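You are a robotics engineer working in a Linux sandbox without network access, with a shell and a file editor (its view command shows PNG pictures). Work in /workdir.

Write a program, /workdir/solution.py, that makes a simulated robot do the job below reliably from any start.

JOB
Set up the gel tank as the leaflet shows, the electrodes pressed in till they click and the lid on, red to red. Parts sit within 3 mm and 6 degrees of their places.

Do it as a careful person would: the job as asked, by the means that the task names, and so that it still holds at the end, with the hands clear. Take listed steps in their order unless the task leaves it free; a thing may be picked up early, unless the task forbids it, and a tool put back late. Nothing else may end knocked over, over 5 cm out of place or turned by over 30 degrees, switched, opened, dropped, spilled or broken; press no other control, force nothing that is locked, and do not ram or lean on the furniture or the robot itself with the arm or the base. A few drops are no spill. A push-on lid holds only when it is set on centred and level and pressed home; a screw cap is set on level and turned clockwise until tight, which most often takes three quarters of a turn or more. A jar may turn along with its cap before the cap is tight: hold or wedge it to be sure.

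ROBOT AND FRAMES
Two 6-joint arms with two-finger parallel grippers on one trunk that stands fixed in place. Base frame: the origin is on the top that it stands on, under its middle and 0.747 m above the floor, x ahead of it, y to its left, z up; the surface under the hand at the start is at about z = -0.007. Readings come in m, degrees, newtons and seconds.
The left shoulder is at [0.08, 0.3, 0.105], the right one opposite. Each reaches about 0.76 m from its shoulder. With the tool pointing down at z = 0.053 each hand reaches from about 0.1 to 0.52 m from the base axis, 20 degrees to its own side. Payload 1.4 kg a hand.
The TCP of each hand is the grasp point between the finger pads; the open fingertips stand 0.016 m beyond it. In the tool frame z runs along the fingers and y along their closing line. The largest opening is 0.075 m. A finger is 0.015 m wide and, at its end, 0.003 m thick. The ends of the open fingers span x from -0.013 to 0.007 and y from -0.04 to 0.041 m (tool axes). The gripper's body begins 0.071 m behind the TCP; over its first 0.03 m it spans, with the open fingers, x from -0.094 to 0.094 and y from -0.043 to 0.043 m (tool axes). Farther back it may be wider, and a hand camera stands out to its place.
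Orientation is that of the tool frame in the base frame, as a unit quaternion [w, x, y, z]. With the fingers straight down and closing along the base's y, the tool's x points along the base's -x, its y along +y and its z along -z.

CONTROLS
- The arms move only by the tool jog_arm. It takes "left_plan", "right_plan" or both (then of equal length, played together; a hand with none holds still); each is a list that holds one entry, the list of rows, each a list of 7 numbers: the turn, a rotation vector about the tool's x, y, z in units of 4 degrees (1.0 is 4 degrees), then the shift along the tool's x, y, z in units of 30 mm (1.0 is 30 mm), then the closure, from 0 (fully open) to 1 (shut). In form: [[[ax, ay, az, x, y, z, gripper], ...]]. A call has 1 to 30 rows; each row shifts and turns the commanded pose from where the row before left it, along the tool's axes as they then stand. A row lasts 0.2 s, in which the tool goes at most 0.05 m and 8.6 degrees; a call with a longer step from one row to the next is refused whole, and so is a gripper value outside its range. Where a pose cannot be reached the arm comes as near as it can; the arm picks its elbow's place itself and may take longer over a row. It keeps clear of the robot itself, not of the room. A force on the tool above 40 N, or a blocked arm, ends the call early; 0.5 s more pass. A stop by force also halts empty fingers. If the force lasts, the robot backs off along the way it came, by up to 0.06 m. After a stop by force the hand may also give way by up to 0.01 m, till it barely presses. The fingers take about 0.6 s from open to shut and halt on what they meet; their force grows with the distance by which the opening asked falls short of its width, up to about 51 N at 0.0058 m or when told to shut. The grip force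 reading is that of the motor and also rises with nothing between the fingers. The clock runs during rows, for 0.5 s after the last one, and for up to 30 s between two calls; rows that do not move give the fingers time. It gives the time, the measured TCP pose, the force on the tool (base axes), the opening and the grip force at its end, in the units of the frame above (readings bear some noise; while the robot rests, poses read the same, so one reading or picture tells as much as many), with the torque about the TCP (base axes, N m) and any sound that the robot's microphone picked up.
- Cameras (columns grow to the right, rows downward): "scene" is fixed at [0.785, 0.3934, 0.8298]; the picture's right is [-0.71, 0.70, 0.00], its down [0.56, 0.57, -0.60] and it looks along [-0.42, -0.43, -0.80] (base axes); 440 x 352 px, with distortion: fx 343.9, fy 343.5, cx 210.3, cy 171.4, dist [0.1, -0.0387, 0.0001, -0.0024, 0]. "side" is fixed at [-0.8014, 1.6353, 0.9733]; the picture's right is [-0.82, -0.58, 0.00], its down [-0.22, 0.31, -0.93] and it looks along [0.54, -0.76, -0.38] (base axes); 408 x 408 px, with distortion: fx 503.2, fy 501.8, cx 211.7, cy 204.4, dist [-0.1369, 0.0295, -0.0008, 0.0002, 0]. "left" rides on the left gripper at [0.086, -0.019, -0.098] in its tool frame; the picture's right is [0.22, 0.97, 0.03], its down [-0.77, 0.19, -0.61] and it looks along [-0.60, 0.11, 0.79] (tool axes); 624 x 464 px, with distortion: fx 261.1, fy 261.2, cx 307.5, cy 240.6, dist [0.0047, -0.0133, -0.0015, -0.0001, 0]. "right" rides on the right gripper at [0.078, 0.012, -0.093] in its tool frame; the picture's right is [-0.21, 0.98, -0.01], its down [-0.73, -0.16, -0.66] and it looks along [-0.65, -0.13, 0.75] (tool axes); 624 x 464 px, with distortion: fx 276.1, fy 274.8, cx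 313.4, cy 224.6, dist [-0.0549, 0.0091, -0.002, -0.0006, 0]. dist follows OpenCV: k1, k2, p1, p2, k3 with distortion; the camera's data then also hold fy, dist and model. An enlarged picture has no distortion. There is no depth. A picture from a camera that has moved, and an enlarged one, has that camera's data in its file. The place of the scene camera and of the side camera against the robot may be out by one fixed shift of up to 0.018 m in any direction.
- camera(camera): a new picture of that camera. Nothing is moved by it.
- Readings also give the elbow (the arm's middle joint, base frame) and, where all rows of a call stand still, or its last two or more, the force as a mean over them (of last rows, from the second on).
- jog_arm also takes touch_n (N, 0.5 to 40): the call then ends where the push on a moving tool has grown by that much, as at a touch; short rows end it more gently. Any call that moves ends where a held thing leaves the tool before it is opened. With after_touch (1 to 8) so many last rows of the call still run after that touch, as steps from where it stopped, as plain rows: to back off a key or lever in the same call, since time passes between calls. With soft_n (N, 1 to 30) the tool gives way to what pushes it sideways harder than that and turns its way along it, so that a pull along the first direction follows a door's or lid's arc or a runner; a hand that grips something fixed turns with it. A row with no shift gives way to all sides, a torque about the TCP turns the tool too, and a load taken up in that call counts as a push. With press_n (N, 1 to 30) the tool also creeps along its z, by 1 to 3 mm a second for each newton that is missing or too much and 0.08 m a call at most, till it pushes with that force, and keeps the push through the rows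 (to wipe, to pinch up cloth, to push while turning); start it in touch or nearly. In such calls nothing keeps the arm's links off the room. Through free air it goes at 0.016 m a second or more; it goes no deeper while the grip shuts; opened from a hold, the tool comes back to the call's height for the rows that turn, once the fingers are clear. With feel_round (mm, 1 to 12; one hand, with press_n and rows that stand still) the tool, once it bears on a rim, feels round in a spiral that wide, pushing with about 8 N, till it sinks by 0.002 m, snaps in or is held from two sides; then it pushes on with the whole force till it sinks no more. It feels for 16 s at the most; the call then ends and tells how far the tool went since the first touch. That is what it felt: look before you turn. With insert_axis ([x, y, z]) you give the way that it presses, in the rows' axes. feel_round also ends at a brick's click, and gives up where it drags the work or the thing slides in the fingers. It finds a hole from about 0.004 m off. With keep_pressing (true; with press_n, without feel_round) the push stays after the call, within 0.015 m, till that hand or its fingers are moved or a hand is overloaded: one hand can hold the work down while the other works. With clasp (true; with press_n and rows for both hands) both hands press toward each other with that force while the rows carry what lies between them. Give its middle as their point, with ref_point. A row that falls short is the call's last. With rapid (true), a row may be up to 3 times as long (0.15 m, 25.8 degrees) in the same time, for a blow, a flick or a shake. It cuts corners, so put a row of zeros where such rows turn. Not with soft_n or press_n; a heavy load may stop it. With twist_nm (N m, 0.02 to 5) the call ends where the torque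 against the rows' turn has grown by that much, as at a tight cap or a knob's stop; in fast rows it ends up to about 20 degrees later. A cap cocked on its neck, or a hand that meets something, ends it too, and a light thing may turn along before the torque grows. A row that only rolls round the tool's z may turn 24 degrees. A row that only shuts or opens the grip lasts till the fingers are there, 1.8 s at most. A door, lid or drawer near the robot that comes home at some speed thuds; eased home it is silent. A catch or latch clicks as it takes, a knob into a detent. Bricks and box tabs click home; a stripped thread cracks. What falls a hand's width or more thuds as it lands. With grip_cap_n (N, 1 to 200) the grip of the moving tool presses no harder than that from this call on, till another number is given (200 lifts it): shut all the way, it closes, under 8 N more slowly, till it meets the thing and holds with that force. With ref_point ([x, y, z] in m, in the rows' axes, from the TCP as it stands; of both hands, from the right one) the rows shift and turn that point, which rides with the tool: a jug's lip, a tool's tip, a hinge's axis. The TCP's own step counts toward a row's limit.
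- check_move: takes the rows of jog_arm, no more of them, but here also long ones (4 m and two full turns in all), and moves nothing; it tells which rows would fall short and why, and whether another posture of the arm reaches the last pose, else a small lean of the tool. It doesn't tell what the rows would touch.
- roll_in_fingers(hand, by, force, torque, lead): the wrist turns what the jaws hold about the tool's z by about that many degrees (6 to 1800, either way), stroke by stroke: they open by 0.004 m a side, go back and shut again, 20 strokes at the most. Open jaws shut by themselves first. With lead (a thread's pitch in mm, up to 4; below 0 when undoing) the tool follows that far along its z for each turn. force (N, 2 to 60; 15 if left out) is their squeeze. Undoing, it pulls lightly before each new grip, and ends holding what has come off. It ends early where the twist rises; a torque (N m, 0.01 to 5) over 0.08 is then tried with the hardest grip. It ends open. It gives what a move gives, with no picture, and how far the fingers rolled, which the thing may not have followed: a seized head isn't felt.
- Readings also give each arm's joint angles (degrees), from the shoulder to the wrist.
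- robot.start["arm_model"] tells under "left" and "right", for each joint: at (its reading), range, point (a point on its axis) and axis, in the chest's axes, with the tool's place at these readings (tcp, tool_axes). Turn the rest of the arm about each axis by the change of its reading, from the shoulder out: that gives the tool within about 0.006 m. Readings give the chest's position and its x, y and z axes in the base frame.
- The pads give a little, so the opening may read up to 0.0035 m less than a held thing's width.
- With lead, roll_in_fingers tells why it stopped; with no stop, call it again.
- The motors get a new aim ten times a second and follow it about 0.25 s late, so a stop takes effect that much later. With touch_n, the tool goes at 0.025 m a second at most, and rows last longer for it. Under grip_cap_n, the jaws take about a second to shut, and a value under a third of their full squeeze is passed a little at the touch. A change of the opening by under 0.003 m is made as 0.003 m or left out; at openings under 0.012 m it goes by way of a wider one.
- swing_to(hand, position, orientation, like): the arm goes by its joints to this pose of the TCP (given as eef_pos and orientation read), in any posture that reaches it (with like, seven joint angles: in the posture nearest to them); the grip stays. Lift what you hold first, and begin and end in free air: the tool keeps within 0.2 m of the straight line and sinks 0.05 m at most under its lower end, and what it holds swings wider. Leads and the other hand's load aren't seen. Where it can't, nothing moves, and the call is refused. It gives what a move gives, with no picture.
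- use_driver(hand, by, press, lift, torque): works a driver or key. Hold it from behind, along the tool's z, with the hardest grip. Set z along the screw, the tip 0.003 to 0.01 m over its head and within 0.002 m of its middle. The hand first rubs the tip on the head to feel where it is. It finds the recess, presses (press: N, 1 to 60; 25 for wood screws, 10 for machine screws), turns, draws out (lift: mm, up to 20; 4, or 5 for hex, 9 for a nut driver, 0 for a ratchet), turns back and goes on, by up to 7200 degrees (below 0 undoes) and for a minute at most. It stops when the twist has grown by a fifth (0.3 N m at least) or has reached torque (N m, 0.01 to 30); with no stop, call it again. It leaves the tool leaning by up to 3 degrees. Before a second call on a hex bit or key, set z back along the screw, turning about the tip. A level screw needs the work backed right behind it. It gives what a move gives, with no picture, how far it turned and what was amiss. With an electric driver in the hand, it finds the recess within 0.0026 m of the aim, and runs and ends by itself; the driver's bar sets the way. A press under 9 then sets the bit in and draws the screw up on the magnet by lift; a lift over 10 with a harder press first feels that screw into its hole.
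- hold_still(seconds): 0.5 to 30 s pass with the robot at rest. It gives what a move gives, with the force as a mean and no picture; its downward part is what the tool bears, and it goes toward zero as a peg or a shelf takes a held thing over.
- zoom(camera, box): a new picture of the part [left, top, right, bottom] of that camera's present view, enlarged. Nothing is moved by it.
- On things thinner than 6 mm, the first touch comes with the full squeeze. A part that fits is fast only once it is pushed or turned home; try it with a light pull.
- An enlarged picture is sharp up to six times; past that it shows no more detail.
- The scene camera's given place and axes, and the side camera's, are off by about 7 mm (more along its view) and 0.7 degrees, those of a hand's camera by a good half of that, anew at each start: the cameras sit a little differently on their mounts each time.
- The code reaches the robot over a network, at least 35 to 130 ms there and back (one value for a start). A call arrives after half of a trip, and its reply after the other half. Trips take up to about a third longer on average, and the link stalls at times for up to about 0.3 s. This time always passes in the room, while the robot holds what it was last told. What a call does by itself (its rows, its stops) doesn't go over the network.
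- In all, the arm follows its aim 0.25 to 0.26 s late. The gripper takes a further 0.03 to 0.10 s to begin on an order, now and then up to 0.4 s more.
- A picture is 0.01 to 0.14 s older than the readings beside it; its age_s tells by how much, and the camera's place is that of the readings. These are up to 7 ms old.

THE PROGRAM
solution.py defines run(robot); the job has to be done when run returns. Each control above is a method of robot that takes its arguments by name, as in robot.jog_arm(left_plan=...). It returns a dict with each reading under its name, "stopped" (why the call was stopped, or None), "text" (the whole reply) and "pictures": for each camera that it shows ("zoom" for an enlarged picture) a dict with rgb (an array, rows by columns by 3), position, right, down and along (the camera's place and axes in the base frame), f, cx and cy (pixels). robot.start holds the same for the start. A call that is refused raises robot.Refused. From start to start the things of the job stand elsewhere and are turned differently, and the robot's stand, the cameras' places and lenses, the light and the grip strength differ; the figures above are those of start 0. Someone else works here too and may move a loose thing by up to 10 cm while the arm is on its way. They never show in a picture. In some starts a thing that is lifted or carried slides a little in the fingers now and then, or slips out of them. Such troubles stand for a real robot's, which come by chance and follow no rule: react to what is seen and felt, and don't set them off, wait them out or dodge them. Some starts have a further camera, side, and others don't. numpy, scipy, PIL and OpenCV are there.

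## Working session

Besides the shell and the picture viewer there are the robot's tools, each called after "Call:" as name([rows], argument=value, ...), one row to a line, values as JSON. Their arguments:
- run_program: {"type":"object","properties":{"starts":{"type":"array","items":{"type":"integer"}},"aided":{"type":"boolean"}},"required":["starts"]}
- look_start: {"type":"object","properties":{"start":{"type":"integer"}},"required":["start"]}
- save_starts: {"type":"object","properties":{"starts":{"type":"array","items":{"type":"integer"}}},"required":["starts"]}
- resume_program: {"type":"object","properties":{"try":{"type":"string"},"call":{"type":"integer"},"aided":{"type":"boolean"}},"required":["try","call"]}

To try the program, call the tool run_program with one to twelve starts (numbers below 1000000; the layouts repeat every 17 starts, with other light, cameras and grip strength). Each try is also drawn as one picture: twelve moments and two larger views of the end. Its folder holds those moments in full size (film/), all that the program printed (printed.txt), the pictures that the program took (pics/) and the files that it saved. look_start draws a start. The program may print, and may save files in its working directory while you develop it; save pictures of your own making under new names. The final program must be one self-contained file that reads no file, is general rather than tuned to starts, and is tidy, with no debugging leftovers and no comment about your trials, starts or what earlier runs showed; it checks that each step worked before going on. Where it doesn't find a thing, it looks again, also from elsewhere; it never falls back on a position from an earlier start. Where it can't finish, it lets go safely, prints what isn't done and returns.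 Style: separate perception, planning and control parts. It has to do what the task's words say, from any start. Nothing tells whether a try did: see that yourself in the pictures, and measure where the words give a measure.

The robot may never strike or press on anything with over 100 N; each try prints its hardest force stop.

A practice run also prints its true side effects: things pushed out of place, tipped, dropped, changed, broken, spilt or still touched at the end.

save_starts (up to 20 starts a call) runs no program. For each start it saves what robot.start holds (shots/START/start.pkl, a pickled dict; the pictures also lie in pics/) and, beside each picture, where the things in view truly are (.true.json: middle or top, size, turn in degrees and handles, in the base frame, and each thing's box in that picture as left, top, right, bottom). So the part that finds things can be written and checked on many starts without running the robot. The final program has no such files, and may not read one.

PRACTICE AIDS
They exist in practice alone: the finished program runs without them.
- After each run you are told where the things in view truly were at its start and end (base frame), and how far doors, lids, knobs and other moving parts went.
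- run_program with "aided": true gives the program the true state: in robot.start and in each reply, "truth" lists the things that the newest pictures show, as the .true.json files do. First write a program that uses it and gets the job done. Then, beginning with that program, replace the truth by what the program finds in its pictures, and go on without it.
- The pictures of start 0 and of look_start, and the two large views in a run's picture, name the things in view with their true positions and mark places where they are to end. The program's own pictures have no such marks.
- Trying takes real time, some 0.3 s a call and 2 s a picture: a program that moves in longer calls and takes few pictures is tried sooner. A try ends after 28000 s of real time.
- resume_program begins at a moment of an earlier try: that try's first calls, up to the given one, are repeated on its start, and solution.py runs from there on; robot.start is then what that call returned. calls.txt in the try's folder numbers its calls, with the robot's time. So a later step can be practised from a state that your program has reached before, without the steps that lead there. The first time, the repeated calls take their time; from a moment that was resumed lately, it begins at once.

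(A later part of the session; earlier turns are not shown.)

```bash
cd /workdir; cat src/f_planning.py
```

```text
# ==================================================================================================
# Planning
# ==================================================================================================

FINGERTIP = 15 * MM
SAFE_MARGIN = 3 * DEG
CARRY_HEIGHT = 100 * MM
PARKING_HEIGHT = 250 * MM
HALF_TURN = turn(np.pi * Z)
# A hand that takes a part over comes straight from so many millimetres off, with this gap to each finger.
MEETING_DISTANCE, MEETING_GAP = 90, 8 * MM


class Setback(Exception):
    """Something went wrong in a way that another try may mend."""


class Defeat(Exception):
    """The job can't be finished."""


@dataclass
class Step:
    """A part, its seat in the tank, the height over the seat at which it may first touch,
    the height under which it counts as in, the pushes (newtons) that press it home, and whether it
    has to click. Lengths are in millimetres."""

    thing: Thing
    seat: np.ndarray
    entry: float
    slack: float = 6.5
    pushes: tuple = ()
    clicks: bool = False


def assembly_steps(things, combs):
    """The leaflet's steps, given the combs' colours from the black end to the red end."""
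    return [
        *[Step(things[f"{colour} electrode"], x * X + 13.5 * Z, 37, slack=12, pushes=(14, 22, 29, 35), clicks=True)
          for colour, x in (("red", 91.8), ("black", -91.8))],
        Step(things["tray"], 25.6 * Z, 25, slack=4.5),
        Step(things["first gate"], -57.6 * X + 25.6 * Z, 25),
        Step(things["second gate"], 57.6 * X + 25.6 * Z, 25),
        *[Step(things[f"{colour} comb"], x * X + 32.5 * Z, 10) for colour, x in zip(combs, (-30, 0, 30))],
        Step(things["lid"], 43.8 * Z, 11, slack=3.5, pushes=(14,)),
    ]


@dataclass
class Grip:
    """A hand, the tool's pose in the part's axes, the tab that it takes, what it costs to lean or
    to grip off centre, and the opening to come with."""

    hand: Hand
    tool: np.ndarray
    tab: Tab
    cost: float = 0
    opening: float = 0

    def at(self, place, distance=0):
        """The tool's pose with the part at this place, so many millimetres before it takes hold."""
        return place @ shift(-distance * MM * self.tab.way) @ self.tool

    def hull(self, gap):
        """The hand's shape with each finger that far off the tab."""
        return self.hand.hull(round(self.tab.thickness + 2 * gap / MM))


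def raised(place, height):
    return shift(height * Z) @ place


def pointing_down(position, heading):
    return shift(position) @ turn(heading * Z) @ turn(np.pi * Y)


def within_reach(hand, tool):
    """The pose, leant outwards as little as the arm needs to reach it, or as suits it best."""
    axis = unit(np.cross(tool[:3, 3] - hand.chain.foot, Z))
    leans = np.arange(0, 46) * DEG
    leant = pose(about(axis, leans) @ tool[:3, :3], tool[:3, 3])
    return leant[np.argmax(np.minimum(hand.margin(leant), SAFE_MARGIN) - leans / 10)]


def straight_line(start, end, step, angle=5 * DEG):
    """Poses along the straight way, without the start."""
    change = between(start, end)
    count = int(max(norm(change[:3]) / step, norm(change[3:]) / angle)) + 1
    return [start @ twist(change * (i + 1) / count) for i in range(count)]


class Planner:
    """Chooses grips, places to change grip at, viewpoints and ways from what the world holds."""

    def __init__(self, world):
        self.world = world
        self.vacated = {}
        self.failed_tabs = []

    # ---- Grips ----

    def seat(self, step, turned=False):
        place = self.world.place(self.world.tank) @ shift(step.seat * MM * self.world.scale)
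        return place @ HALF_TURN if turned else place

    def grips(self, tabs):
        """Every way to take a part by one of these tabs."""
        grips = []
        for tab, sense in itertools.product(tabs, BOTH):
            level = np.transpose([np.cross(sense * tab.closing, tab.way), sense * tab.closing, tab.way])
            for slide, lean in itertools.product(tab.slides, range(-30, 31, 6)):
                tips = (tab.top + slide * level[:, 0] + tab.depth * tab.way) * MM * self.world.scale
                tool = pose(level @ rot(lean * DEG * Y), tips) @ shift((2 * MM, 0, -FINGERTIP))
                cost = (lean / 15) ** 2 + abs(slide) / 16 + 8 * self.failed_tabs.count(tab)
                grips += [Grip(hand, tool, tab, cost) for hand in self.world.hands.values()]
        return grips

    def clearance(self, points, thing):
        """The least distance from some points to all but one of the things, the racks and the board's edge."""
        obstacles = [(other.shape, at) for other, at in self.world.whereabouts().items() if other is not thing]
        return min(shape.gaps(apply(inv(at), points) / self.world.scale).min()
                   for shape, at in [(RACKS, self.world.board), (BOARD, self.world.board), *obstacles])

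    def room(self, grip, thing, place, gap):
        """The least distance from the table or the other things to the hand, with the part at this
        place and each finger that far off its tab."""
        points = apply(grip.at(place), grip.hull(gap).samples.point)
        ground = min(self.world.table, self.world.corners(thing, place)[:, 2].min())
        return min(points[:, 2].min() - ground + 6 * MM * (grip.tab in thing.rims), self.clearance(points, thing))

    def fit_opening(self, grip, thing):
        """Sets the opening that leaves the fingers the most leeway, and returns that leeway."""
        place = self.world.place(thing)
        leeway, gap = max((min(gap, self.room(grip, thing, place, gap)), gap)
                          for gap in np.array([2, 3, 4, 5, 7]) * MM)
        grip.opening = grip.tab.thickness * self.world.scale * MM + 2 * gap
        return leeway

    @staticmethod
    def tightness(leeway):
        return (6 * MM / (leeway + 1.5 * MM)) ** 2 if leeway > -MM else np.inf

    @staticmethod
    def strain(grip, places, rise=30 * MM, least=SAFE_MARGIN):
        """What it costs the arm to hold the part at each place and above it; infinite out of reach."""
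        margin = np.minimum(*(grip.hand.margin(raised(places, height) @ grip.tool) for height in (0, rise)))
        distance = norm(places[..., :3, 3] - grip.hand.chain.foot, axis=-1)
        return np.where(margin > least, (8 * DEG / np.maximum(margin, DEG)) ** 2 + 2 * distance, np.inf)

    def best_seat(self, step, grip, least=SAFE_MARGIN):
        """What it costs to seat a part in this grip, and whether it goes in turned end for end."""
        options = []
        for turned in (False, True)[:1 + step.thing.reversible]:
            seat = self.seat(step, turned)
            cost = self.strain(grip, seat, (step.entry + 8) * MM, least)
            if np.isfinite(cost):
                cost += self.tightness(self.room(grip, step.thing, seat, 2 * MM))
            options.append((cost, turned))
        return min(options)

    def resting_places(self, thing):
        """Free poses on the table amid the places where the kit has stood, and how cramped each is."""
        world, cell = self.world, 2 * MM
        standing = {other: world.corners(other, at) for other, at in world.whereabouts().items() if not other.holder}
        ground = np.concatenate([*standing.values(), *self.vacated.values()])
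        low, high = ground.min(0) - .2, ground.max(0) + .2

        def cells(points):
            return np.rint((points - low)[..., :2] / cell).astype(np.int32)

        def paint(points, value, border):
            outline = cv2.convexHull(cells(points))
            cv2.fillConvexPoly(free, outline, value)
            cv2.polylines(free, [outline], True, value, 1 + round(2 * border / cell))
        free = np.zeros(cells(high)[::-1], np.uint8)
        paint(ground, 1, 30 * MM)
        for other, corners in standing.items():
            if other is not thing:
                paint(corners, 0, 0)
        for post in RACKS.solids:
            paint(apply(world.board, post * world.scale), 0, 2 * MM)
        if thing.is_thin:
            cv2.polylines(free, [cv2.convexHull(cells(apply(world.board, BOARD.corners * world.scale)))], True, 0)
        clearance = cv2.distanceTransform(free, cv2.DIST_L2, 5) * cell
        x, y, yaw = np.reshape(np.meshgrid(*(np.arange(low[k] + .2, high[k] - .2, 10 * MM) for k in (0, 1)),
                                           np.arange(0, 360, 15) * DEG), (3, -1))
        places = pose(about(Z, yaw + bearing(world.place(world.tank)[:3, 0])), np.c_[x, y, 0 * x + world.table])
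        sole = np.array(list(itertools.product(np.linspace(-1, 1, 9), np.linspace(-1, 1, 5), [0])))
        column, row = cells(apply(places, sole * thing.shape.high * world.scale)).T
        room = clearance[row, column].min(0)
        chosen = np.flatnonzero(room > 7 * MM)
        chosen = np.random.default_rng(0).permutation(chosen)[:1500]
        return places[chosen], (10 * MM / room[chosen]) ** 2 + 30 * abs(x[chosen] - ground[:, 0].mean())

    def costs_to_go(self, step, grips, places, penalties):
        """What is left to pay from holding a part in each grip, and from its resting at each place,
        if it may be put down and taken anew on its way to the seat."""
        holding = np.array([self.best_seat(step, grip)[0] for grip in grips])
        strains = np.array([self.strain(grip, places) for grip in grips])
        for _ in range(2):
            resting = 12 + penalties + (strains.T + holding + [grip.cost for grip in grips]).min(1)
            holding = np.minimum(holding, (strains + resting).min(1, initial=np.inf))
        return holding, resting

    def priced_grips(self, step):
        """All grips of a part, each with what it costs from there on. From a grip on a rim or an end
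        the part has to be passed to the other hand, and mostly back."""
        thing, proper = step.thing, self.grips(step.thing.tabs)
        costs = self.costs_to_go(step, proper, *self.resting_places(thing))[0] + [grip.cost for grip in proper]
        priced = list(zip(costs, proper))
        for tabs in (thing.ends, thing.rims):
            onward = {hand: 8 + min(cost for cost, grip in priced if grip.hand is not hand)
                      for hand in self.world.hands.values()}
            priced += [(onward[grip.hand] + grip.cost, grip) for grip in self.grips(tabs)]
        return priced

    def next_grip(self, step):
        """The grip with which to begin a part's way to its seat; None if there is none."""
        thing, place = step.thing, self.world.place(step.thing)
        options = [(cost + self.strain(grip, place) + 10 * slant, grip) for cost, grip in self.priced_grips(step)
                   if (slant := 1 + place[2, :3] @ grip.tab.way) < .45]
        best, choice = np.inf, None
        for cost, grip in sorted(options, key=lambda option: option[0]):
            if cost >= best:
                break
            cost += self.tightness(self.fit_opening(grip, thing))
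            if cost < best:
                best, choice = cost, grip
        return choice

    def awkwardness(self, grip, places):
        """What it costs to meet the other hand with the part at each place in the air. The hand has
        to clear the kit, and should come from behind and from its own side."""
        hand, tools = grip.hand, grip.at(places)
        margin = np.minimum(hand.margin(tools), hand.margin(grip.at(places, MEETING_DISTANCE)))
        corners = apply(tools, grip.hull(0).corners)
        inward = -tools[:, 1, 2] * np.sign(hand.chain.foot[1])
        possible = (margin > 2 * SAFE_MARGIN) & (corners[..., 2].min(1) > self.clear_height() + 20 * MM)
        possible &= (inward > .2) & (tools[:, 0, 2] > -.1) & (tools[:, 2, 2] < .1)
        return np.where(possible, (15 * DEG / np.maximum(margin, DEG)) ** 2 + 1 - inward, np.inf)

    @staticmethod
    def apart(held, grip, tool):
        """The distance from the hand that holds a part to the other, given its tool in the part's axes."""
        taker, giver, across = grip.hull(MEETING_GAP), held.hull(5 * MM), inv(held.tool) @ tool
        return min(giver.gaps(apply(across, taker.samples.point)).min(),
                   taker.gaps(apply(inv(across), giver.samples.point)).min())

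    def meeting(self, step, held, attempt):
        """The grip in which the other hand should take a part over, and the part's pose for that."""
        spots = np.random.default_rng(attempt).uniform((.26, -.08, .18), (.36, .06, .28), (30000, 3))
        places = pose(Rotation.random(len(spots), attempt).as_matrix(), spots)
        giving = self.awkwardness(held, places)
        places, giving = places[np.isfinite(giving)], giving[np.isfinite(giving)]
        best, choice = np.inf, None
        for cost, grip in sorted(self.priced_grips(step), key=lambda option: option[0]):
            if cost < best and grip.hand is not held.hand and grip.tab not in step.thing.rims:
                cost += 3 * self.tightness(self.apart(held, grip, grip.tool) - 4 * MM)
                costs = cost + giving + self.awkwardness(grip, places)
                if costs.min() < best:
                    best, choice = costs.min(), (grip, places[costs.argmin()])
        if choice is None:
            raise Setback("the hands can't pass it between them")
        return choice

    def stopover(self, step, grip):
        """Where to put down a part that is held in this grip, so as to take it anew."""
        thing = step.thing
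        places, penalties = self.resting_places(thing)
        _, costs = self.costs_to_go(step, self.grips(thing.tabs), places, penalties)
        if grip.tab not in thing.tabs:
            places = places @ thing.shape.resting(rot(np.cross(Z, grip.tab.way) * np.pi / 2))
        costs = np.minimum(costs, 1e3 + penalties) + self.strain(grip, places, least=DEG)
        costs += 3 * norm(places[:, :3, 3] - self.world.place(thing)[:3, 3], axis=1)
        for k in np.argsort(costs)[:100]:
            if np.isfinite(costs[k]) and self.room(grip, thing, places[k], 5 * MM) > 2 * MM:
                return places[k]
        raise Setback("there is no free place to put it down")

    def escapes(self, thing):
        """The shifts on the table that run a part into nothing, each with how much they free it."""
        world = self.world
        points = apply(world.place(thing), thing.shape.samples.point[::2] * world.scale)
        astray = (world.place(thing) - world.place(world.tank))[:3, 3]
        for way in about(Z, np.arange(0, 360, 20) * DEG) @ X:
            least = min(self.clearance(points, thing), 4 * MM) - 1.5 * MM
            for distance in np.arange(5, 50, 5) * MM:
                gap = self.clearance(points + distance * way, thing)
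                if gap < least:
                    break
                if distance > 12 * MM:
                    yield min(gap, 25 * MM) + distance * (.3 - astray @ way), distance * way

    def shove(self, thing, attempt):
        """For a part that can't be gripped: a hand, the pose in the part's axes from which its shut
        fingers can push it into the open, and the shift that does so."""
        world, random = self.world, np.random.default_rng(attempt)
        place, best, choice = world.place(thing), -np.inf, None
        points = apply(place, thing.shape.samples.point * world.scale)
        for gain, step in sorted(self.escapes(thing), key=lambda escape: -escape[0])[:40]:
            for touched in random.choice(points, 60):
                hand, lever = world.hands[random.choice(SIDES)], np.cross(touched - points.mean(0), unit(step))[2]
                tips = touched - 12 * MM * unit(step) - min(8 * MM, touched[2] - points[:, 2].min()) * Z
                heading = bearing(tips - hand.chain.foot) + random.uniform(-1.6, 1.6)
                tool = within_reach(hand, pointing_down(tips, heading)) @ shift(-FINGERTIP * Z)
                fingers = apply(tool, hand.hull(0).samples.point)
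                merit = gain - abs(lever) / 2 - (tips[2] - world.table) / 5
                if merit > best and min(hand.margin(tool), hand.margin(shift(step) @ tool)) > DEG \
                        and thing.shape.gaps(apply(inv(place), fingers) / world.scale).min() > 2 * MM \
                        and all(self.clearance(fingers + share * step, thing) > 2 * MM for share in (0, .3, .6, 1)):
                    best, choice = merit, (hand, inv(place) @ tool, step)
        return choice

    # ---- Ways ----

    def lowest_point(self, hand, tool):
        """The height of the lowest point of the hand and its load in this pose."""
        load = self.world.load(hand)
        carried = [self.world.corners(load, self.world.belief[load])] if load else []
        return apply(tool, np.concatenate([hand.fingers().corners, PALM.corners, *carried]))[:, 2].min()

    def clear_height(self):
        """A height that clears the whole kit."""
        return self.world.table + max(CARRY_HEIGHT, self.world.tank.shape.high[2] + 15 * MM)

    def aloft(self, hand, tool):
        """A reachable pose over this one in which the hand and its load clear the whole kit."""
        for _ in range(3):
            tool = within_reach(hand, raised(tool, max(0, self.clear_height() - self.lowest_point(hand, tool))))
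        return tool

    def way(self, hand, goal):
        """Poses that lead up, across in an arc of the joints, and down to the goal. While it turns
        the lid, the hand draws back and rises, so that the lid's ends keep off what stands around."""
        start = hand.tool()
        first, last = self.aloft(hand, start), self.aloft(hand, goal)
        joints, change = hand.joints_for(first), hand.joints_for(last) - hand.joints_for(first)
        count = int(max(abs(change[:3]).max() / (3.5 * DEG), abs(change[3:]).max() / (5.5 * DEG))) + 1
        swing = min(1, norm(between(first, last)[3:]) / 2) * (self.world.things["lid"].holder is hand)
        arc = []
        for share in np.arange(1, count + 1) / count:
            detour = shift(np.array([-.06, 0, .015]) * swing * np.sin(share * np.pi))
            arc.append(self.aloft(hand, detour @ hand.tool(joints + change * share)))
        poses = straight_line(start, first, 20 * MM) + arc + straight_line(last, goal, 20 * MM)
        return [tool for tool in poses[:-1] if hand.margin(tool) > 0] + [goal]

    # ---- Viewpoints ----

    def lookout(self, side, spot, turned=0):
        """A hand with the pose from which it sees the table about a spot."""
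        hand = self.world.hands[side]
        outward = np.r_[spot, 0] - hand.chain.foot
        position = hand.chain.foot + unit(outward) * np.clip(norm(outward), .19, .5) + (self.clear_height() + .04) * Z
        return hand, within_reach(hand, pointing_down(position, bearing(outward) / 2 + turned))

    def lookouts_for(self, thing):
        """Lookouts about the place where a thing was seen last."""
        for offset in ((-20, 0), (-20, -55), (-20, 55), (35, -30), (35, 30), (85, 0), (0, -110), (0, 110),
                       (-95, 35), (-95, -35)):
            spot = self.world.whereabouts()[thing][:2, 3]
            yield self.lookout("left" if spot[1] > 0 else "right", spot + np.array(offset) * MM)

    def lookouts(self):
        """Lookouts on a grid about the tank or, till that is found, ahead of the robot."""
        world = self.world
        grid = [(ahead, left) for ahead, row in ((0, (0, -.13, -.26)), (.12, (-.26, -.13, 0)), (0, (.13,)),
                                                 (.12, (.13, -.39)), (0, (-.39, .24)), (.12, (.24,))) for left in row]
        for turned, offset in itertools.product(np.radians([0, 40, -40]), np.array(grid)):
            spot = offset + (world.place(world.tank)[:2, 3] if world.tank.sightings else (.25, -.1))
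            yield self.lookout("left" if offset[1] > 0 and spot[1] > -.05 else "right", spot, turned)

    def reading_poses(self):
        """Hands with poses from which their cameras look ahead at what stands behind the kit."""
        for lean, (side, y) in itertools.product((35, 50, 28), (("left", .25), ("left", .12), ("right", -.1),
                                                                ("left", .38), ("right", -.3))):
            yield self.world.hands[side], pointing_down((.35, y, PARKING_HEIGHT - .02), 0) @ turn(-lean * DEG * Y)

    def beside(self, hand, tool, attempt):
        """A pose over this one and to its side, from which the fingers don't hide what is below it.
        The first try looks from the side of the tank."""
        way = np.sign((self.world.place(self.world.tank) - tool)[:3, 3] @ tool[:3, 1] + 5 * MM) * (-1) ** attempt
        poses = [self.aloft(hand, tool @ shift(offset * way * MM * Y)) for offset in (40, -40, 20, -20, 0)]
        return max(poses, key=lambda candidate: min(hand.margin(candidate), 2 * DEG))

    def meeting_views(self, thing, held, grip):
        """Poses in a part's axes from which the hand that takes it over sees it from either side."""
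        views = [grip.at(np.eye(4), MEETING_DISTANCE) @ shift(aside * MM * Y) for aside in (0, 40, -40)]
        return views[:1] + [view for view in views[1:] if self.apart(held, grip, view) > 20 * MM
                            and grip.hand.margin(self.world.place(thing) @ view) > DEG]

    def over_tank(self, hand, tool, attempt):
        """A pose over this one, shifted nearer or farther as little as lets the tank show past the load.
        Later tries take the next best."""
        def merit(offset):
            exposure = self.world.exposure_from(poses[offset], hand, self.world.tank)
            return min(exposure, .45) - abs(offset) / 1000 - (hand.margin(poses[offset]) < DEG)
        poses = {offset: self.aloft(hand, shift(offset * MM * X) @ tool) for offset in (0, 40, -40, 75, -75, 110)}
        return poses[sorted(poses, key=merit, reverse=True)[attempt % 3]]

    def parking(self, hand):
        """A pose out of the other arm's way, high over the table."""
        return within_reach(hand, pointing_down(hand.chain.foot + (.22, 0, PARKING_HEIGHT), 0))
```

```bash
cd /workdir; cat src/g_control.py
```

```text
# ==================================================================================================
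# Control
# ==================================================================================================

class Arm:
    """Moves one arm to true poses. The command is led beyond the joints' friction in the way that
    each has to turn; whatever else keeps the joints off their command is learnt as a bias."""

    FRICTION = np.radians([.22, .22, .28, .2, .25, .25])
    STIFFNESS = np.array([80, 80, 80, 10, 10, 10])
    WIDEST = 75 * MM

    def __init__(self, robot, hand):
        self.robot, self.hand = robot, hand
        self.aim = hand.joints
        self.lead, self.bias = np.zeros(6), np.zeros(6)
        self.opening = self.WIDEST
        self.reply = robot.start
        self.clicked = False

    def _rows(self, aims):
        closure = np.clip(1 - self.opening / self.WIDEST, 0, 1)
        rows, at = [], self.hand.chain.forward(self.aim)
        for aim in aims:
            for tool in straight_line(at, self.hand.chain.forward(aim), 45 * MM, 8 * DEG):
                step, at = between(at, tool), tool
                rows.append([*step[3:] / (4 * DEG), *step[:3] / (30 * MM), closure])
        return np.array(rows).tolist()

    def _send(self, rows):
        self.reply = self.robot.jog_arm(**{f"{self.hand.side}_plan": [rows]})
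        self.hand.take_reading(self.reply)
        self.clicked |= any(sound in str(self.reply.get("heard")) for sound in ("snap", "click"))
        if self.reply["stopped"]:
            self.aim = self.hand.joints
            raise Setback(self.reply["stopped"])

    def _play(self, aims):
        """Commands these joint angles in turn."""
        rows, self.aim = self._rows(aims), aims[-1]
        for first in range(0, len(rows), 30):
            self._send(rows[first:first + 30])

    def is_held_back(self):
        """Whether more force than friction accounts for keeps the tool well off its command."""
        lag = (self.hand.tool(self.aim) - self.hand.tool())[:3, 3]
        return norm(self.reply[f"{self.hand.side}_wrist_force"]) > 11 and norm(lag) > 6 * MM

    def follow(self, poses, touching=False):
        aims, at = [], self.hand.joints
        for joints in map(self.hand.joints_for, poses):
            self.lead = np.clip(self.lead + 3 * (joints - at), -self.FRICTION, self.FRICTION)
            aims.append(joints + self.lead + self.bias)
            at = joints
        self._play(aims + aims[-1:])
        lag = self.aim - self.hand.joints
        self.lead = np.clip(lag - self.bias, -self.FRICTION, self.FRICTION)
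        if not touching:
            if self.is_held_back():
                self.bias = np.zeros(6)
                self.relax()
                raise Setback("the hand met something")
            self.bias = np.clip(lag - self.lead, -3 * DEG, 3 * DEG)
            self.aim = self.hand.joints + self.lead + self.bias

    def glide(self, goal, step=12 * MM, touching=False):
        self.follow(straight_line(self.hand.tool(), goal, step), touching)

    def lower(self, goal):
        """Goes to a goal gently, and tells by how much something kept the tool short of it."""
        way = unit((goal - self.hand.tool())[:3, 3])
        self.glide(goal, 4 * MM, touching=True)
        return (goal - self.hand.tool())[:3, 3] @ way

    def lift(self, height):
        self.glide(raised(self.hand.tool(), height), 8 * MM)

    def is_at(self, goal, tolerance):
        """Whether the tool is within the tolerance sideways, and nearly so in height and angle."""
        error = between(goal, self.hand.tool())
        sideways = goal[:3, :3] @ (error[:3] + np.cross(error[3:], 30 * MM * Z))
        return norm(sideways * [1, 1, .35]) < tolerance and norm(error[3:]) * 70 * MM < tolerance

    def settle(self, goal, tolerance=.6 * MM):
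        for _ in range(6):
            if self.is_at(goal, tolerance):
                break
            self.glide(goal)
            tolerance *= 1.1

    def set_opening(self, opening):
        self.opening = opening
        self._play([self.aim] * 3)

    def wriggle(self, way):
        """Briskly rolls the shut fingers to and fro, spreads them, and rolls back."""
        strokes = ((way, 1), (-way, 1), (-way, 1), (0, 0), (way, 0))
        self._send([[0, 0, 5 * roll, 0, 0, 0, closure] for roll, closure in strokes for _ in range(5)])

    def relax(self):
        """Stops pushing on whatever the tool touches."""
        self.lead = np.zeros(6)
        self._play(list(np.linspace(self.aim, self.hand.joints + self.bias, 4)[1:]))

    def press(self, point, force):
        """Pushes straight down at a point of the load, by commanding each joint as far beyond
        where it is as its share of that force takes."""
        hand = self.hand
        held = apply(inv(hand.tool()), point)
        levers = np.array([apply(hand.tool(hand.joints + 1e-6 * joint), held)[2] - point[2] for joint in np.eye(6)])
        aim = hand.joints + self.bias - force * levers * 1e6 / self.STIFFNESS
        aim = np.clip(aim, hand.chain.low + DEG, hand.chain.high - DEG)
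        self._play([*np.linspace(self.aim, aim, 6)[1:], aim])


class Watch:
    """Moves the hands about and looks through their cameras."""

    def __init__(self, robot):
        self.robot = robot
        self.world = World(robot.start)
        self.planner = Planner(self.world)
        self.arms = {hand: Arm(robot, hand) for hand in self.world.hands.values()}
        self.parked = set()
        self.picture = None

    def rise(self):
        """Takes the hands straight up from where they start, once no cloth hangs on their fingers."""
        for hand, arm in self.arms.items():
            arm.glide(within_reach(hand, raised(hand.tool(), 30 * MM)))
            for way in BOTH * 5:
                if not hand.seems_snagged(self.photograph(hand)):
                    break
                arm.wriggle(-way)
            arm.glide(within_reach(hand, raised(hand.tool(), PARKING_HEIGHT - hand.tool()[2, 3])))

    def park(self, hand):
        if hand not in self.parked:
            self.arms[hand].follow(self.planner.way(hand, self.planner.parking(hand)))
            self.parked.add(hand)

    def travel(self, hand, goal):
        for other in self.arms:
            if other is not hand:
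                self.park(other)
        self.parked.discard(hand)
        self.arms[hand].follow(self.planner.way(hand, goal))

    def photograph(self, hand):
        self.picture = Picture(self.robot.camera(camera=hand.side)["pictures"][hand.side])
        return self.picture

    def enlarge(self, hand, middle, share):
        """A new picture of that share of the last picture's width and height, about a pixel."""
        half = share * self.picture.size / 2
        middle = np.clip(middle, half, self.picture.size - half)
        box = np.r_[middle - half, middle + half].astype(int).tolist()
        data = self.robot.zoom(camera=hand.side, box=box)["pictures"]["zoom"]
        return Picture(data, self.picture.white_in(data["rgb"], box))

    def look(self, hand, sought=(), stray=0):
        """Takes a picture, follows the known things in it, and seeks those not yet seen twice."""
        world = self.world
        seen = world.follow(hand, self.photograph(hand))
        for thing in sorted(world.loose(), key=lambda thing: thing.sightings):
            if thing.sightings < 2 and thing not in seen:
                before = world.state(thing)
                if world.detect(hand, self.picture, thing, stray * (thing in sought)) and self.look_closely(hand, thing):
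                    seen.add(thing)
                else:
                    world.restore(thing, before)
        return seen

    def look_closely(self, hand, *things):
        """Enlarges the part of the last picture that shows these things; returns those it finds."""
        world, whole = self.world, self.picture
        boxes = np.concatenate([world.box(hand, whole, thing) for thing in things])
        low, high = np.clip([boxes.min(0) - 10, boxes.max(0) + 10], 0, whole.size)
        picture = self.enlarge(hand, (low + high) / 2, max(.25, *(high - low) / whole.size))
        return {thing for thing in things if thing.sightings and world.track(hand, picture, thing)}

    def inspect(self, hand, *things):
        """Looks at things in a whole picture and in an enlarged one; returns all that either shows."""
        return self.look(hand) | self.look_closely(hand, *things)

    def search(self, things, lookouts, stray=0):
        """Looks from one place after another till each of the things has been seen twice."""
        world = self.world
        for hand, tool in lookouts:
            if all(thing.sightings > 1 for thing in things):
                break
            if world.load(hand) is world.things["lid"]:
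                continue
            if not world.load(hand):
                self.arms[hand].opening = Arm.WIDEST
            self.travel(hand, self.planner.aloft(hand, tool))
            self.look(hand, things, stray)

    def find(self, thing):
        """Searches for a thing about where it was lost, and failing that all over the table."""
        if thing in self.world.last_seen:
            self.search([thing], self.planner.lookouts_for(thing), stray=.17)
        self.search([thing], self.planner.lookouts(), stray=1)
        if thing.sightings < 2:
            raise Defeat(f"the {thing.name} is nowhere to be seen")

    def confirm(self, hand, thing, millimetres, degrees):
        """Makes sure that a thing on the table is still about where it was."""
        world = self.world
        before = world.place(thing)
        world.doubt(thing, millimetres, degrees)
        seen = self.look(hand)
        if not (self.look_closely(hand, thing) or thing in seen and thing.misses < thing.sightings // 2):
            world.forget(thing)
            raise Setback(f"the {thing.name} isn't where it was")
        if norm(world.corners(thing) - world.corners(thing, before), axis=1).max() > 20 * MM:
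            raise Setback(f"the {thing.name} has moved")

    def read_leaflet(self):
        """The order of the combs in the leaflet's largest drawing of them."""
        for hand, tool in self.planner.reading_poses():
            self.travel(hand, tool)
            size = self.photograph(hand).size
            tiles = [self.enlarge(hand, size * (across, .3), .5) for across in (.25, .5, .75)]
            drawings = [drawing for tile in tiles for drawing in drawn_combs(self.world, hand, tile)]
            if drawings:
                return max(drawings)[1]
        raise Defeat("the leaflet can't be read")


class Assembly(Watch):
    """Carries out the steps, looking before and after each move that matters."""

    TRIES = 16
    # Where to aim next (millimetres along and across the tank) while a part lands on an edge.
    NUDGES = [(0, 0), (1.5, 0), (-1.5, 0), (0, 1.5), (0, -1.5)]

    def __init__(self, robot):
        super().__init__(robot)
        self.tab = None

    def present_grip(self, thing):
        return Grip(thing.holder, inv(self.world.belief[thing]), self.tab)

    def check_hold(self, thing):
        """Makes sure that the fingers are as far apart as the part's tab is thick."""
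        if thing.holder.opening < self.tab.thickness * MM / 3:
            self.world.forget(thing)
            raise Setback("the fingers are empty")

    def find_in_hand(self, thing):
        """Looks how a part lies in the fingers, allowing more and more for its having slid, and tells
        whether that could be made out."""
        hand, closing = thing.holder, self.tab.closing
        self.check_hold(thing)
        if self.tab in thing.tabs or self.world.exposure(hand, hand.first_picture, thing) > .25:
            for slide in (1.5, 6):
                self.world.belief.loosen(thing, spread(slide * (1.1 - closing), slide * (.1 + 1.5 * closing)))
                if thing in self.inspect(hand, thing):
                    return True
        return False

    def confirm_in_hand(self, thing):
        if not self.find_in_hand(thing):
            raise Setback("it can't be made out in the fingers")

    def grasp(self, thing, grip):
        """Slides the fingers over a tab and shuts them. On a rim they go on down to what it lies on."""
        world, hand, arm, tab = self.world, grip.hand, self.arms[grip.hand], grip.tab
        self.planner.failed_tabs.append(tab)
        arm.settle(grip.at(world.place(thing), tab.depth + 3))
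        if arm.lower(grip.at(world.place(thing), -4 * (tab in thing.rims))) > 7 * MM:
            arm.glide(grip.at(world.place(thing), tab.depth + 10))
            raise Setback("the fingers landed on something")
        if tab not in thing.rims:
            arm.settle(grip.at(world.place(thing)), MM)
        self.planner.vacated.setdefault(thing, world.corners(thing))
        arm.set_opening(0)
        if abs(hand.opening + MM - tab.thickness * MM * world.scale) > 2 * MM + .06 * hand.opening:
            arm.set_opening(grip.opening)
            arm.glide(grip.at(world.place(thing), tab.depth + 10))
            if not thing.holder:
                world.forget(thing)
            raise Setback("the fingers missed it")
        self.tab = self.planner.failed_tabs.pop()
        world.clamp(thing, hand, tab)

    def take(self, thing, grip, attempt):
        world, planner, hand, arm = self.world, self.planner, grip.hand, self.arms[grip.hand]
        arm.opening = grip.opening
        self.travel(hand, planner.beside(hand, grip.at(world.place(thing), 28), attempt))
        self.confirm(hand, thing, 4, 4)
        arm.glide(planner.aloft(hand, grip.at(world.place(thing), 28)))
        arm.settle(grip.at(world.place(thing), 28), 1.5 * MM)
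        self.confirm(hand, thing, .5, .5)
        if planner.fit_opening(grip, thing) < -MM:
            raise Setback("there is no room for the fingers")
        arm.opening = grip.opening
        self.grasp(thing, grip)
        arm.lift(30 * MM)
        self.find_in_hand(thing)

    def shove(self, thing, attempt):
        """Gently pushes a part that can't be gripped into the open."""
        world, planner = self.world, self.planner
        plan = planner.shove(thing, attempt)
        if plan:
            hand, tool, step = plan
            arm = self.arms[hand]
            arm.opening = 0
            self.travel(hand, planner.beside(hand, world.place(thing) @ tool, attempt))
            self.confirm(hand, thing, 4, 4)
            arm.glide(planner.aloft(hand, world.place(thing) @ tool))
            self.confirm(hand, thing, .5, .5)
            arm.settle(raised(world.place(thing) @ tool, 20 * MM))
            if arm.lower(raised(world.place(thing) @ tool, -2 * MM)) < 6 * MM:
                for share in (.25, .5, .75, 1):
                    if arm.lower(shift(share * step) @ world.place(thing) @ tool) > 7 * MM:
                        break
            arm.relax()
            arm.glide(shift(-5 * MM * unit(step)) @ raised(hand.tool(), 5 * MM))
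        world.forget(thing)

    def pass_on(self, step, attempt):
        """Has the other hand take a part over in the air."""
        world, thing, held = self.world, step.thing, self.present_grip(step.thing)
        grip, place = self.planner.meeting(step, held, attempt)
        giver, taker = self.arms[held.hand], self.arms[grip.hand]
        self.travel(held.hand, held.at(place))
        self.find_in_hand(thing)
        taker.opening = grip.opening = grip.tab.thickness * MM + 2 * MEETING_GAP
        self.parked.discard(grip.hand)
        taker.follow(self.planner.way(grip.hand, grip.at(world.place(thing), MEETING_DISTANCE)))
        seen = set()
        for view in self.planner.meeting_views(thing, held, grip)[::-1]:
            taker.glide(world.place(thing) @ view)
            if thing not in seen:
                world.belief.loosen(held.hand.play, spread(7, 3))
            seen |= self.inspect(grip.hand, thing)
        taker.settle(grip.at(world.place(thing), 30), 1.5 * MM)
        if thing not in seen | self.inspect(grip.hand, thing):
            raise Setback("the other hand doesn't see it")
        self.grasp(thing, grip)
        self.release(giver)
        giver.glide(held.at(world.place(thing), MEETING_DISTANCE))
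        self.park(held.hand)
        self.find_in_hand(thing)

    def release(self, arm):
        arm.relax()
        arm.set_opening(arm.hand.opening + 9 * MM)

    def put_down(self, thing, place):
        world, hand, arm = self.world, thing.holder, self.arms[thing.holder]

        def above(height):
            return raised(place, height * MM) @ inv(world.belief[thing])
        self.travel(hand, above(25))
        self.find_in_hand(thing)
        arm.settle(above(10), 1.5 * MM)
        for height in (-4, -8, -12):
            if arm.lower(above(height)) > 3 * MM:
                break
        self.release(arm)
        world.hand_over(thing, None, spread(2, 2))
        arm.lift(30 * MM)

    def line_up(self, step, above):
        """Brings a held part to rest just over its seat, guided by the hand's camera."""
        hand, arm = step.thing.holder, self.arms[step.thing.holder]
        arm.settle(above(step.entry + 5), 1.2 * MM)
        for _ in range(3):
            if step.thing not in self.inspect(hand, step.thing, self.world.tank):
                self.confirm_in_hand(step.thing)
            if arm.is_at(above(step.entry + 4), .7 * MM):
                break
            arm.settle(above(step.entry + 4))

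    def goes_home(self, step, seat, above):
        """Lowers a part into its seat, presses it if it needs that, and tells whether it is home."""
        thing, arm = step.thing, self.arms[step.thing.holder]
        arm.clicked = False
        if step.entry > 15 and arm.lower(above(step.entry - 10)) > 4.5 * MM:
            return False
        arm.lower(above(-3))
        self.check_hold(thing)
        if self.world.place(thing)[2, 3] - seat[2, 3] > step.slack * MM:
            return False
        for force in step.pushes:
            if not arm.clicked:
                arm.press(self.world.place(thing)[:3, 3], force)
        return arm.clicked or not step.clicks

    def seat(self, step, attempt):
        world, planner, thing = self.world, self.planner, step.thing
        hand, arm = thing.holder, self.arms[thing.holder]
        _, turned = planner.best_seat(step, self.present_grip(thing), 0)

        def above(height, nudge=(0, 0)):
            return planner.seat(step, turned) @ shift(np.r_[nudge, height] * MM) @ inv(world.belief[thing])
        self.travel(hand, planner.over_tank(hand, above(step.entry), attempt))
        world.doubt(world.tank, 3, 1.5)
        self.confirm_in_hand(thing)
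        self.confirm(hand, world.tank, .5, .3)
        arm.glide(planner.aloft(hand, above(step.entry)))
        for nudge in self.NUDGES:
            self.line_up(step, partial(above, nudge=nudge))
            home = self.goes_home(step, planner.seat(step, turned), partial(above, nudge=nudge))
            world.doubt(world.tank, 1, .5)
            if home:
                break
            arm.relax()
            arm.lift((above(step.entry + 5) - hand.tool())[2, 3])
            self.find_in_hand(thing)
        else:
            raise Setback("it doesn't go into its seat")
        self.release(arm)
        world.leave_in_tank(thing, step.seat)
        arm.lift(35 * MM)
        self.check_seated(hand, thing)
        world.join(thing, step.seat)

    def check_seated(self, hand, thing):
        """Makes sure, from above or else from either side, that a part has stayed in its seat."""
        views = [self.planner.beside(hand, hand.tool(), attempt) for attempt in range(2)]
        while thing not in self.inspect(hand, thing):
            if not views:
                self.world.forget(thing)
                raise Setback("it didn't stay in its seat")
            thing.misses = 0
            self.travel(hand, views.pop())

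    def advance(self, step, attempt, afresh):
        """Takes a part one stage towards its seat, by way of the other hand or the table where one grip
        won't do. To start afresh, a held part is put down, and a fallen one is pushed elsewhere."""
        thing, planner = step.thing, self.planner
        self.find(self.world.tank)
        if not thing.holder:
            self.find(thing)
            grip = planner.next_grip(step)
            if grip is None or afresh and self.world.place(thing)[2, 2] < .9:
                self.shove(thing, attempt)
                raise Setback("it can't be gripped as it lies")
            self.take(thing, grip, attempt)
            afresh = False
        grip = self.present_grip(thing)
        if grip.tab not in thing.tabs:
            self.pass_on(step, attempt)
        elif afresh or np.isinf(planner.best_seat(step, grip, 0)[0]):
            self.put_down(thing, planner.stopover(step, grip))
        else:
            self.seat(step, attempt)

    def complete(self, step):
        """Goes on with a part till it is in its seat."""
        thing, setbacks = step.thing, 0
        for attempt in range(self.TRIES):
            try:
                self.advance(step, attempt, afresh=setbacks % 4 == 3)
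                setbacks = 0
            except Setback as setback:
                print(f"Trouble with the {thing.name}: {setback}.")
                setbacks += 1
                self.recover(thing)
            if thing.seated:
                return
        raise Defeat(f"the {thing.name} could not be seated")

    def recover(self, thing):
        """After a setback, finds out whether the part is still in the fingers."""
        if thing.holder:
            with suppress(Setback):
                self.arms[thing.holder].relax()
                self.check_hold(thing)

    def withdraw(self, step):
        """Sets down what a hand still holds, and takes both hands clear."""
        for _, hand in itertools.product(range(2), self.arms):
            with suppress(Setback, self.robot.Refused):
                if self.world.load(hand):
                    self.put_down(step.thing, self.planner.stopover(step, self.present_grip(step.thing)))
                self.park(hand)

    def run(self):
        things, step = self.world.things, None
        try:
            self.rise()
            self.search(things.values(), itertools.islice(self.planner.lookouts(), 12))
            self.find(self.world.tank)
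            self.world.fix_board()
            for step in assembly_steps(things, self.read_leaflet()):
                self.complete(step)
        except (Defeat, Setback, self.robot.Refused) as reason:
            missing = [thing.name for thing in self.world.loose() if thing.tabs]
            print(f"Not done, because {reason}. Not in place: {', '.join(missing)}.")
        self.withdraw(step)


def run(robot):
    Assembly(robot).run()
```

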